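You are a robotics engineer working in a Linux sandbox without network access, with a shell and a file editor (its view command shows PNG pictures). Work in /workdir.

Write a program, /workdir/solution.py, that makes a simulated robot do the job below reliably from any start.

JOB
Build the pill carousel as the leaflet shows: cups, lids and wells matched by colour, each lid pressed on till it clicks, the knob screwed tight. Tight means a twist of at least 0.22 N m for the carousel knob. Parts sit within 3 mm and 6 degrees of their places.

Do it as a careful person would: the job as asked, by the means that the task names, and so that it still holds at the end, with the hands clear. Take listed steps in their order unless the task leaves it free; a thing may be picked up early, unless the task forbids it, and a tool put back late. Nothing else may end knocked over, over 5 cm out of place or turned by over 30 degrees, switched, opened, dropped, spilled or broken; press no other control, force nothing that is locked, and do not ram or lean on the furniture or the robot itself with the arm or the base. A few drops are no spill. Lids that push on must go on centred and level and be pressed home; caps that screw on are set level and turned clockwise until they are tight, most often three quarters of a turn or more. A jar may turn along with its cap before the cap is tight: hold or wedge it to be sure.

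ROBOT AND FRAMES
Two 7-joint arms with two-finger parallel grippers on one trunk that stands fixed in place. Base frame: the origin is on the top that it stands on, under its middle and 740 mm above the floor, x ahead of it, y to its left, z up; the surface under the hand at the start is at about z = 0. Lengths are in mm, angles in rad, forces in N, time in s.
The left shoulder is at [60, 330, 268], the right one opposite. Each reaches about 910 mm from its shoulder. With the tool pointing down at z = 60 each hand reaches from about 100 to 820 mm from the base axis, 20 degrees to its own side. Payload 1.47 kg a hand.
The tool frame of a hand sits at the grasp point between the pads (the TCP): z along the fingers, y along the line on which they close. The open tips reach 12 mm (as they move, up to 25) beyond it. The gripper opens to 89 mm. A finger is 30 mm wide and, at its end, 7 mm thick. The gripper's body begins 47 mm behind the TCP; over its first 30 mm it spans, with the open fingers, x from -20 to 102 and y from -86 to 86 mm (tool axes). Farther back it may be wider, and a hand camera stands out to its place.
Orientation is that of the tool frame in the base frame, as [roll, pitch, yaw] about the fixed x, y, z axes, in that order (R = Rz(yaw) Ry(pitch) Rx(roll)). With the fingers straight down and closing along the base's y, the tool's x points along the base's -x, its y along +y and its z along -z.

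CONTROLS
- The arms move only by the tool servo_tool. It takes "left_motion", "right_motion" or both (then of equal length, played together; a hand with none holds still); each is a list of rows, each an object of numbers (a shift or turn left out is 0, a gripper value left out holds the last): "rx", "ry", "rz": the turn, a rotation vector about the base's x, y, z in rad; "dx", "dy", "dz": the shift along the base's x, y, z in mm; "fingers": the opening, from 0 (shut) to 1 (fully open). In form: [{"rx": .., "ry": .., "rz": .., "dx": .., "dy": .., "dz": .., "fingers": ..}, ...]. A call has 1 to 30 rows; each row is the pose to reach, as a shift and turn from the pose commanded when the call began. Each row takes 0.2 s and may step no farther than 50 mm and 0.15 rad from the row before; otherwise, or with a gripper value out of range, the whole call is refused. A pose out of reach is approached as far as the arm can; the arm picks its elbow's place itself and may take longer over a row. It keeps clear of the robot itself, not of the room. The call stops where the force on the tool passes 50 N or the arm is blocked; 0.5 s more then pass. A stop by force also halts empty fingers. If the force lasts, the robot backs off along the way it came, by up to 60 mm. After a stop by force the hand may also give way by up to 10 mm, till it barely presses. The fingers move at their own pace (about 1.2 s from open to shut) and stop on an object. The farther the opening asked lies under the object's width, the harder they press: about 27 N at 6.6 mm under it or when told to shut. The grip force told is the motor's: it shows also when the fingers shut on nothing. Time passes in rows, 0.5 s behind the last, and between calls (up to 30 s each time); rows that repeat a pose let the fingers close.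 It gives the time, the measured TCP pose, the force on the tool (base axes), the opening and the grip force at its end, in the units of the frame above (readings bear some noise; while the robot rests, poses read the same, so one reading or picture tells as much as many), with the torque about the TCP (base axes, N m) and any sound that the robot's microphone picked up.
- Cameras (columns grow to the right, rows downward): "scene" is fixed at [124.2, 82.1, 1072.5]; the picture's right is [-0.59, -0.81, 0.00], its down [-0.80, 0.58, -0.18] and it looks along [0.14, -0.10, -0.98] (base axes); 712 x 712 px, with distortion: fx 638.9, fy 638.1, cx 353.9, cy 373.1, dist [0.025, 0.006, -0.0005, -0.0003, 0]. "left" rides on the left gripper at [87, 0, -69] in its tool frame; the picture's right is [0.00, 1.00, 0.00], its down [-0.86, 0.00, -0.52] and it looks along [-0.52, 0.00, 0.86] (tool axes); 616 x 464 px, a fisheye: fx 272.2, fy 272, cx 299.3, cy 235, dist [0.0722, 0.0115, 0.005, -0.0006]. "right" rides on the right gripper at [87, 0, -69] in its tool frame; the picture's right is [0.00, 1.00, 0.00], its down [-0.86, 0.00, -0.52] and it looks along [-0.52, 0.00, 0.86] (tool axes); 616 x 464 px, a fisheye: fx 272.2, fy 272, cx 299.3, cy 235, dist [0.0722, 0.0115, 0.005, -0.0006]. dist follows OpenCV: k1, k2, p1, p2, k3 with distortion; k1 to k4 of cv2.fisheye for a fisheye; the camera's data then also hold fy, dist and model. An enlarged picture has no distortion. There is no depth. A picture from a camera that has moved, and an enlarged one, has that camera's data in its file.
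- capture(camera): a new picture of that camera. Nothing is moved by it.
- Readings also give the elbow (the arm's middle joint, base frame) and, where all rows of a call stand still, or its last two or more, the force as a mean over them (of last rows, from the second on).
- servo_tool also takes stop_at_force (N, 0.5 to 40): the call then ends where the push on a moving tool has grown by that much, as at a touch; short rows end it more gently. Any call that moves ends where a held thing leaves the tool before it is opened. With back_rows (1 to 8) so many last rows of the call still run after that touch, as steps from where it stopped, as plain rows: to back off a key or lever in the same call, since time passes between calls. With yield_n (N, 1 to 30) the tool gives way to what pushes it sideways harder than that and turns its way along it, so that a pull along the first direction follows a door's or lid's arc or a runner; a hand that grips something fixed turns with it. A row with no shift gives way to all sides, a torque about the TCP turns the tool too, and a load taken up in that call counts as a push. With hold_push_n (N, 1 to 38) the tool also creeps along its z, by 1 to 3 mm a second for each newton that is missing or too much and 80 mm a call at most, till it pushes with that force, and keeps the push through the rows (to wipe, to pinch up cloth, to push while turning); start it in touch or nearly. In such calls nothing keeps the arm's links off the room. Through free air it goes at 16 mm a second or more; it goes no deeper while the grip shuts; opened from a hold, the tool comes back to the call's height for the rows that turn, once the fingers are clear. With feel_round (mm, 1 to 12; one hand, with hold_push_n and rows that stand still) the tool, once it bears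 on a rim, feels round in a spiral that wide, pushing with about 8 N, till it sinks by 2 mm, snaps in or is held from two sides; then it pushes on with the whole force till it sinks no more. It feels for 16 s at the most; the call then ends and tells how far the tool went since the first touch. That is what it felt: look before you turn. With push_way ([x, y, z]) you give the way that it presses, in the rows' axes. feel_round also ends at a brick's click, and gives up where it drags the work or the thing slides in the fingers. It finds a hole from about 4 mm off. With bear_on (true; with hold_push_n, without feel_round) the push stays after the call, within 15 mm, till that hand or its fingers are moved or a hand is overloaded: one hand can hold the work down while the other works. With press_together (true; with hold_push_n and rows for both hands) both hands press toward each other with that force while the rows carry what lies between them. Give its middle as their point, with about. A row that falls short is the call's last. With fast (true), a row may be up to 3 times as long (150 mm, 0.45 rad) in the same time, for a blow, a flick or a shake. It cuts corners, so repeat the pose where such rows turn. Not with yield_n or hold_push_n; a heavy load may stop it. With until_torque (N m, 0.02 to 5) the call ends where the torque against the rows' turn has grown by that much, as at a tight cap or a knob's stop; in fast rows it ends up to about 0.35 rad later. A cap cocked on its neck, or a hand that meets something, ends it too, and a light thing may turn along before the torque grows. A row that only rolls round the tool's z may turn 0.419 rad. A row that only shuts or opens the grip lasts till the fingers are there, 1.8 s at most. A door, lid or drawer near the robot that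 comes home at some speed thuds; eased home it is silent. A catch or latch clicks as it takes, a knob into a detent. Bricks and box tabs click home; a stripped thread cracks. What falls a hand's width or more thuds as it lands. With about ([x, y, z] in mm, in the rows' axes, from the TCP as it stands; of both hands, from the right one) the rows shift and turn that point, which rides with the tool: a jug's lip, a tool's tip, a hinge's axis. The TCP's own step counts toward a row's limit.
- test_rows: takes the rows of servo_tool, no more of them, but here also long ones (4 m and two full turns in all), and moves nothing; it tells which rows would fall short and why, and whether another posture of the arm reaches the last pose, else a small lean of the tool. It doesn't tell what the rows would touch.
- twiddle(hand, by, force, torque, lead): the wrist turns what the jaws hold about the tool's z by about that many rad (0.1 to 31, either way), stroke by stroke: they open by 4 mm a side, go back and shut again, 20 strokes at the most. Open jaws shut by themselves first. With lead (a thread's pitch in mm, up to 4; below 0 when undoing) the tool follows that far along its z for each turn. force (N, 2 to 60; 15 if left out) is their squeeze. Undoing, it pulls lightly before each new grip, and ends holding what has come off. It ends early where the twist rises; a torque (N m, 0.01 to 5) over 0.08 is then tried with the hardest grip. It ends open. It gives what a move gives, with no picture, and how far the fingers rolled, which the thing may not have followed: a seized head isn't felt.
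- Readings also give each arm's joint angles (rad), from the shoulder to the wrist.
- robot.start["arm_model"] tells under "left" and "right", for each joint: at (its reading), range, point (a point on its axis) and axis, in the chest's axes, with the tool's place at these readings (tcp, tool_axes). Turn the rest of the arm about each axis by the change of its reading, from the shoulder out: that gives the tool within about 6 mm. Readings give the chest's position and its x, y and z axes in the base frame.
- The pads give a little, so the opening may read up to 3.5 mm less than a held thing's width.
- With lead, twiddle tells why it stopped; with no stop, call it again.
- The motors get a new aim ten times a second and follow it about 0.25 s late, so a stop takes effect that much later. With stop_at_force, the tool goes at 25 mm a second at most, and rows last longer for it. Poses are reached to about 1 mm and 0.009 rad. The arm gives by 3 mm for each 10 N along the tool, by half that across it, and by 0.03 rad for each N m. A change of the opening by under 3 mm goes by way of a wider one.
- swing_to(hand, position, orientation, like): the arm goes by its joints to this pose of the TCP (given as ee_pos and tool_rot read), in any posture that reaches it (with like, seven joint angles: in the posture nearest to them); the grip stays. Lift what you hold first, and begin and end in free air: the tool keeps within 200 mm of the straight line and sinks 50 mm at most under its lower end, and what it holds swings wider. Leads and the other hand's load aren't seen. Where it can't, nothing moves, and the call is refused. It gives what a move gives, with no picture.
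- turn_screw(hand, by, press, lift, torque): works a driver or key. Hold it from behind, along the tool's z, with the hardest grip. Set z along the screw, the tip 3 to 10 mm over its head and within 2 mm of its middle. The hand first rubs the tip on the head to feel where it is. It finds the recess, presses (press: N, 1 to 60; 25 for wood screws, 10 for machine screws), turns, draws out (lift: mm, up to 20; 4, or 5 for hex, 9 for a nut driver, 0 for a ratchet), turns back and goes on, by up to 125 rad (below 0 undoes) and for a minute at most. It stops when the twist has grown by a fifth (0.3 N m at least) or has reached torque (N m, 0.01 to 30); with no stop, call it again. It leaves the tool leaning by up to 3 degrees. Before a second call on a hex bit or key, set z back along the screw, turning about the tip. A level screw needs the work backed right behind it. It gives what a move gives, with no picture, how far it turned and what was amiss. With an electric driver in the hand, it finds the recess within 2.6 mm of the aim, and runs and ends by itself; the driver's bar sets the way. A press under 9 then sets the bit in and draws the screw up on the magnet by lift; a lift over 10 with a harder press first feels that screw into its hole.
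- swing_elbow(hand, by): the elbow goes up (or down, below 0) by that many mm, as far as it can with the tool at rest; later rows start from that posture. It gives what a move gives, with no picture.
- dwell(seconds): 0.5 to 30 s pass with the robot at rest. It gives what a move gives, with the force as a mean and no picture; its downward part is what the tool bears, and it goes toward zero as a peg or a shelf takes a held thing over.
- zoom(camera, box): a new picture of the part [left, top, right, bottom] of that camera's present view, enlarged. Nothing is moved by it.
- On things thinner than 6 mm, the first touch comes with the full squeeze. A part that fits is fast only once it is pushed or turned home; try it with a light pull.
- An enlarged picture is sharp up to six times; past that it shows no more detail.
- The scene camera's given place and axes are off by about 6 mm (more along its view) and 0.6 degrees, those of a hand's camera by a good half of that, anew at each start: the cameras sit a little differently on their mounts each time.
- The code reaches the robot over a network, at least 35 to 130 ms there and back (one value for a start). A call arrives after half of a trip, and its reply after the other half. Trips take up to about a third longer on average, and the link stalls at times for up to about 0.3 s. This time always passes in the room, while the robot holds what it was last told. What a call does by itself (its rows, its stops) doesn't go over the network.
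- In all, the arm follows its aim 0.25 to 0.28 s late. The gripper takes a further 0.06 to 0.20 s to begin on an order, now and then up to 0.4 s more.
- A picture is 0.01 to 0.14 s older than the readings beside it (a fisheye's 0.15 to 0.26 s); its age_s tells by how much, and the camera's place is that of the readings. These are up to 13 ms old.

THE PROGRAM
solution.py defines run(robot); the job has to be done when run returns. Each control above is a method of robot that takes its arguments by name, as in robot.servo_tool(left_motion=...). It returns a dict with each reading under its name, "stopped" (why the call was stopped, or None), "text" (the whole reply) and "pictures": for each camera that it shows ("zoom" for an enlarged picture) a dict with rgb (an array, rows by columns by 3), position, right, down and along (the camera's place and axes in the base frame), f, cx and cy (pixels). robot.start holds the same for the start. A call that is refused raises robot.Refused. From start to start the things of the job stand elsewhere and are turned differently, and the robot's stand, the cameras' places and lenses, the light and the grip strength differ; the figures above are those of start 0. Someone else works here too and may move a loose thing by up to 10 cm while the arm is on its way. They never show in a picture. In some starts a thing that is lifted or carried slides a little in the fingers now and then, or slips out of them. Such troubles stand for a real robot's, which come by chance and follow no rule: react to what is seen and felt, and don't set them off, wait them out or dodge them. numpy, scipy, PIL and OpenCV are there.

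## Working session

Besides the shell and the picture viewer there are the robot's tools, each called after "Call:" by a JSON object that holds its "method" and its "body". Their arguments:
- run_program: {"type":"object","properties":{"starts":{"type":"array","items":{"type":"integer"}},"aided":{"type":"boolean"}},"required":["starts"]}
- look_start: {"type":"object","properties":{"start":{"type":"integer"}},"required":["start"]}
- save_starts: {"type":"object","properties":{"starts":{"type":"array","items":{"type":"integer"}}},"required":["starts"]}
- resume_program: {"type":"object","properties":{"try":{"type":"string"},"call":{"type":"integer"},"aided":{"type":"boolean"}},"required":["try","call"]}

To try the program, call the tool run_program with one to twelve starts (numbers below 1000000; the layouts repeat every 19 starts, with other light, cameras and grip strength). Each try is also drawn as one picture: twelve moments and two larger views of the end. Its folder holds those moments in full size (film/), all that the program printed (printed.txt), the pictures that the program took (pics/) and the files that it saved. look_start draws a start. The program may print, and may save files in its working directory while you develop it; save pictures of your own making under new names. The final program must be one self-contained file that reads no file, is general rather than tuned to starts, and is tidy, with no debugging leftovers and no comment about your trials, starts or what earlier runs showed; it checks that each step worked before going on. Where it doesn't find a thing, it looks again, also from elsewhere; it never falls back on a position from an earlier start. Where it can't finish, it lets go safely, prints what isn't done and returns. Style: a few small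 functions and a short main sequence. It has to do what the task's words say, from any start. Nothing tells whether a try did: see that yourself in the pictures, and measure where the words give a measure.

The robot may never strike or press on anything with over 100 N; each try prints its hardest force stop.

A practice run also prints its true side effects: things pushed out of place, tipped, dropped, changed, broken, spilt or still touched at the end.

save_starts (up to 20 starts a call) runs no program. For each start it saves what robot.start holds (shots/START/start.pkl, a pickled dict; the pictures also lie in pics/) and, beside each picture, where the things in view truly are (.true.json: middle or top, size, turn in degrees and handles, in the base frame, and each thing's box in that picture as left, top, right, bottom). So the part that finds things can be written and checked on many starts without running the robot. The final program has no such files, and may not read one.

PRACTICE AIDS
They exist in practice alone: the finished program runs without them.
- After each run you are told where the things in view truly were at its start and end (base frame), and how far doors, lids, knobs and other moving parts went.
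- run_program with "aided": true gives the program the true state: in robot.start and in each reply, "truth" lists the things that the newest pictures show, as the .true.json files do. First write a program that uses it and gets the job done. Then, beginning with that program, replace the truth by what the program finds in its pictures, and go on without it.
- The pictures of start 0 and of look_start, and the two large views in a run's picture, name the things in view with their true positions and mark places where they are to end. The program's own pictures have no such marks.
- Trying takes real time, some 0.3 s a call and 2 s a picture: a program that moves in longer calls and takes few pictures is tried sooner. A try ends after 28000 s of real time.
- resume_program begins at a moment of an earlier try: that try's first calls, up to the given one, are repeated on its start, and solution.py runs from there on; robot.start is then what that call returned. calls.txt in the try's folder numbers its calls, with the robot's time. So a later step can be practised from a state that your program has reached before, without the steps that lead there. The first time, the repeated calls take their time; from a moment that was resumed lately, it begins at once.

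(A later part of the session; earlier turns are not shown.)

View /workdir/v/a.png

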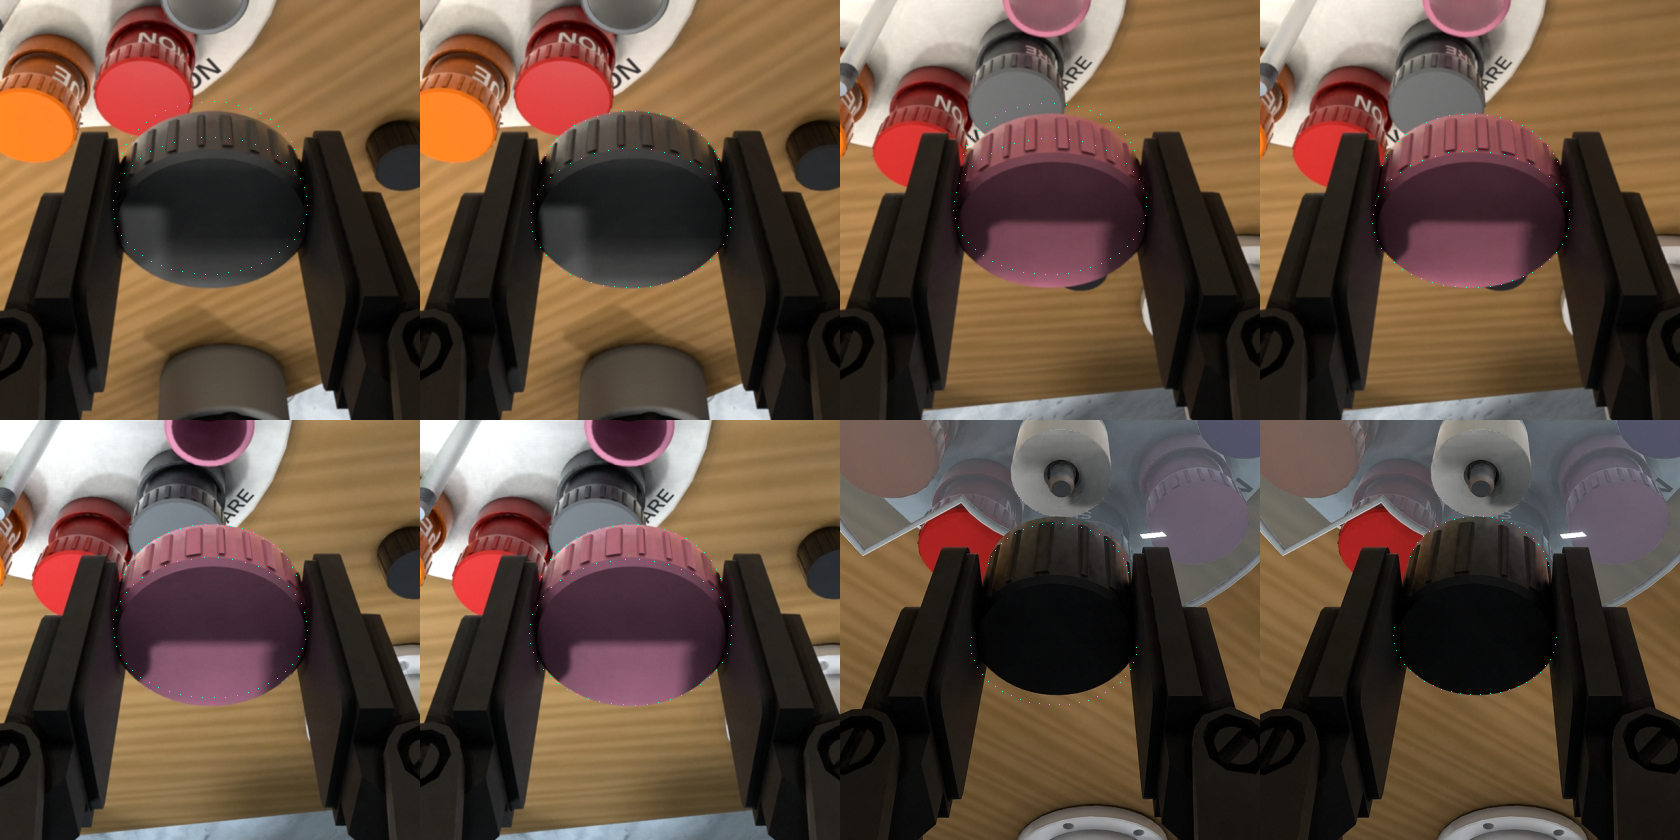

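```bash
cd /workdir; cp -r src old/src10; cat > final.sh <<'EOF'
cat src/[a-y]_*.py | grep -v '#DBG$' | python -c "
import sys; print(sys.stdin.read().rstrip())" > solution.py
python -c "import ast;ast.parse(open('solution.py').read());print('ok')"; wc solution.py
EOF
sh final.sh; cp solution.py v/before_wrap.py; for f in src/[a-y]_*.py; do grep -nv '#DBG$' $f | awk -v f=$f '{i=index($0,":"); if (length($0)-i>120) print f":"$0}'; done | wc -l; for f in src/[a-e]_*.py; do grep -nv '#DBG$' $f | awk -v f=$(basename $f) '{i=index($0,":"); if (length($0)-i>120) print f":"$0}'; done
```

```text
ok
 1470  9959 75758 solution.py
63
c_view.py:40:        self.axes = self.axes @ (Rotation.from_rotvec(self.given_mount()[3:]) * Rotation.from_rotvec(-mount[3:])).as_matrix()
c_view.py:79:    """The edges of an image as complex numbers: their strength (up to 1), and twice their normal's angle from axis 0."""
c_view.py:134:    colours = np.dstack([map_coordinates(layer, line.T[::-1], order=1, cval=np.nan).T for layer in view.rgb.T.swapaxes(1, 2)])
d_parts.py:37:    return np.r_[np.median(tint(ring), axis=0) - view.hand.white, np.log((np.median(ring.mean(1)) + 1) / (np.median(table.mean(1)) + 1))]
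d_parts.py:77:            on, *beside = (np.log(view.sample(points + shift * heading(yaws + across)).min(-1) + 10) for shift in (0, -2.5, 2.5))
d_parts.py:81:        bottom, mouth = (uniform_filter1d(rim(radii, 0).max(0), 2 * half - 10, mode='wrap') for radii in (range(41, 46), range(89, 93)))
d_parts.py:94:    """Gives the wanted parts the places on this grid that suit their shape and colour best, outside of these cylinders."""
d_parts.py:101:            offers += [(strength - 0.5 * part.colour_error(views, foot), part, foot) for part in wanted if part.kind is kind]
d_parts.py:103:        if merit > 0.1 and part.pose is None and all(np.hypot(x - foot[0], y - foot[1]) > r + 10 for x, y, r, _ in taken):
d_parts.py:133:        return outline([(0, 0, DISC_TOP, BASE_RADIUS, FAR)] + [circle for colour in (*COLOURS, 'white') for circle in self.rim(colour)])
d_parts.py:137:        on_it = [cylinder for part in self.fitted for cylinder in replace(part, pose=self.seat(part)).cylinders(colours)]
d_parts.py:138:        return [(*self.pose[:2], BASE_RADIUS, DISC_TOP), (*self.pose[:2], 5, POST_TOP)] * ('white' in colours) + wells + on_it
d_parts.py:143:        rims = np.array([(x, y, z) + (radius - 1.5) * around for x, y, z, radius, _ in (self.rim(c)[0] for c in COLOURS)])
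d_parts.py:154:            anew, _ = fit_outline(view, outline([(0, 0, DISC_TOP, BASE_RADIUS, FAR)]), anew, [k for k in free if k < 3], (5, 3))
d_parts.py:155:            anew[3] = max(np.radians(np.arange(-180, 180)), key=lambda yaw: self.colour_match(view, np.r_[anew[:3], yaw, 0, 0]))
d_parts.py:164:    shape, given, mounts = base.outline(), np.r_[hand.mount, base.pose[[0, 1, 3]]], [view.given_mount() for view in views]
d_parts.py:173:        return np.concatenate([misfit(view, seen, base.pose) for view, seen in edges] + [(values - given)[:6] * np.repeat([0.03, 20], 3)])
d_parts.py:175:    values, edges = np.r_[hand.mount, found[0][1][[0, 1, 3]]], [(view, find_edges(view, shape, pose, 1.2)) for view, pose in found]
d_parts.py:177:        values = least_squares(errors, values, loss='cauchy', f_scale=spread, x_scale=[1, 1, 1, .004, .004, .004, 1, 1, .01]).x
e_room.py:54:        things = np.vstack([self.clutter, FIXTURES, *(c for thing in self.things if thing is not without for c in thing.cylinders())])
e_room.py:56:        things = things[((things[:, :2] + margin > balls[:, :2].min(0)) & (things[:, :2] - margin < balls[:, :2].max(0))).all(1)]
```

```bash
cd /workdir; for f in src/[f-y]_*.py; do grep -nv '#DBG$' $f | awk -v f=$(basename $f) '{i=index($0,":"); if (length($0)-i>120) print f":"$0}'; done
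```

```text
f_hand.py:60:        from_columns = ball_distance(balls[33:], np.r_[balls[:3], others[:3]]) - 22   # the robot keeps its grippers well off them
f_hand.py:72:        """The posture with the hand at this reach and height, at the bearing and roll of another; None if there is none."""
f_hand.py:87:            steps = [q for a, b in zip(postures, postures[1:]) for q in np.linspace(a, b, 2 + int(abs(b - a).max() / 0.06))]
f_hand.py:105:        return ([*vias, goal] for vias in chain(detours, squeezes) if all(via is not None for via in vias) and clear([start, *vias, goal]))
f_hand.py:120:        if not arrived and halvings and 'left the tool' in str(self.job.reply['stopped']):   # a late word of an earlier loss
f_hand.py:158:            q = posture(self, self.shoulder * (1, 1, 0) + TUCKED[0] * way + TUCKED[1] * UP, pointing_down(bearing(-way)))
h_steps.py:26:    for turn, aside, height in (0, 50, 250), (1.6, -50, HOVER), (-1.0, -50, HOVER), (-2.4, 50, 220), (2.6, 0, 200), (0.8, 0, 200):
h_steps.py:81:    job.room.clutter = job.room.clutter[job.room.clutter[:, 3] > 80]   # a part that is still missing is among the low things
h_steps.py:107:    """The cheapest clear way down to a pose of the tool at a part: its cost and the posture above; None if there is none."""
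h_steps.py:115:            shunned = sum(np.exp(-((high - q) ** 2).sum()) for q in hand.failed) + hand.job.random.uniform(0, hand.job.failures / 6)
h_steps.py:124:    ways = [way_down(hand, part, *grasp_pose(part.kind, pose[:3], yaw, tilt), 2 * part.kind.radius) for yaw in YAWS + pose[3]]
h_steps.py:129:    """The cheapest carry with this tilt to one of these poses: its cost, the hand, the posture to start from, the pose."""
h_steps.py:164:    """Hand, posture and goal for the next carry: to its seat if a hand can do that well, else as a detour to a free spot."""
h_steps.py:189:    if hand.move(position, step=4, stop_at_force=5, **options)['stopped'] or np.linalg.norm(hand.position - position) > 3.5:
h_steps.py:220:    pick_up(hand, part, position, Grip((part.pose[:3] - position) @ axes, part.pose[3] - yaw, tilt, 2 * part.kind.radius))
h_steps.py:226:    ways = [way_down(hand, part, goal[:3] - axes @ grip.foot, axes, grip.width) for axes in (pointing_down(yaw - grip.yaw, grip.tilt) for yaw in yaws)]
h_steps.py:227:    return [q for _, q in sorted(filter(None, ways), key=lambda way: way[0] + 0.5 * abs(way[1][6] - hand.joints[6]))][:6]
h_steps.py:239:    spot, postures = next(((spot, ways) for spot in spots if (ways := postures_over(hand, part, hand.grip, spot, yaws))), (None, []))
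h_steps.py:278:    pose, share = max((fit_outline(view, shape, expected, [0, 1, 2], reaches) for reaches in ((1, 1, 1), (2, 1.5, 1.2, 1.2))),
h_steps.py:291:        hand.travel(*postures_over(hand, part, hand.grip, planned, [planned[3]] if part.kind is COVER else YAWS + hand.grip.yaw))
h_steps.py:297:        seat[:2] += fit_outline(view, outline(base.rim(part.colour)), base.pose, [0, 1], (1.5, 1))[0][:2] - base.pose[:2]
i_fall.py:51:            pixels = view.pixels(contour(view, np.array([[x, y, top / 2]]), UP[None], radius + 2, top + 2)).clip(-1e4, 1e4)
i_fall.py:68:            inner, outer, seen = (cv2.GaussianBlur(layer, (0, 0), k * size) for layer, k in ((patch, 0.5), (patch, 2), (seen, 0.5)))
i_fall.py:83:                    hand.visit(place * (1, 1, 0.5) - back * heading(yaw) + (HOVER + 10) * UP, yaw) for back in (60, 10, 120, -50, 180)):
i_fall.py:92:    return [cv2.resize(image, view.rgb.shape[1::-1]) * view.unhidden[..., None] for image in (sharp, 2 * cv2.GaussianBlur(sharp, (0, 0), 3))]
i_fall.py:104:    disc, top, evidence = disc[np.linalg.norm(disc, axis=-1) < kind.radius - 2] + kind.height * UP, placed(kind.height * UP, pose), 0
i_fall.py:123:        """For columns of values: the likeness inside and round the silhouettes, and their support by sharp and wide edges."""
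i_fall.py:124:        centre, axis = middle(*values), np.sin(values[3])[:, None] * heading(values[4]) + np.cos(values[3])[:, None] * UP
i_fall.py:129:            rows.append([view.sample(np.hstack([inner, core[:, ::2]]), colour).mean(1), view.sample(outer, colour).clip(0).mean(1),
i_fall.py:136:    fits = [(weight, differential_evolution(lambda values: -np.dot((0.7, -0.4, 1, 1), evidence(values)), reach + bounds, strategy='rand1bin', seed=0,
i_fall.py:137:                                            popsize=30, maxiter=150, tol=0.003, polish=False, vectorized=True, updating='deferred'))
i_fall.py:154:    return None if pose is None or any(np.hypot(x - pose[0], y - pose[1]) < 10 for x, y, *_ in job.room.core()) else pose
i_fall.py:170:    for more in chain([[]] if views else [], (look(hand) for look in (look_round, look_elsewhere) for hand in job.hands)):
i_fall.py:182:    """A place for a part's middle, in the tool's axes, at which the pads cover enough of a line through it; None if none.
i_fall.py:189:        tips = half_height(kind.radius, kind.height, lean) - x * np.sin(tilt) - 15 * abs(np.sin(tilt)) - (FINGER_TIP - z) * np.cos(tilt)
i_fall.py:203:            holds += [(yaw, wrap(new - np.arctan2(axis @ heading(yaw), axis[2])), np.pi * (new < 0), axis * kind.height / 2, 2 * kind.radius)
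i_fall.py:209:        offset = pinch(job, kind, line @ axes, [(tilt, lean), (new_tilt, new_lean)]) if -0.75 < new_tilt < 1.15 else None
i_fall.py:212:            plans.append((way[0] + 4 * (tilt ** 2 + new_tilt ** 2), hand, way[1], middle - axes @ offset, Grip(foot, own_yaw, new_tilt, width)))
i_fall.py:230:        if plan and plan_righting(job, replace(part, pose=lean_pose(spot[:3] + middle, part.kind.height, lean, yaw)), spots):
i_fall.py:238:    hand, above, position, grip, spot, yaws = find_room(job, part, lambda: plan_righting(job, part, spots) or plan_shift(job, part, spots))
k_knob.py:29:    """Screws the knob by up to this angle; gives how far the fingers rolled and whether the twist reached the torque."""
k_knob.py:32:        reply = hand.job.call('twiddle', hand=hand.name, by=way * min(abs(angle) - rolled, 31), force=20, torque=torque, lead=way * PITCH)
```

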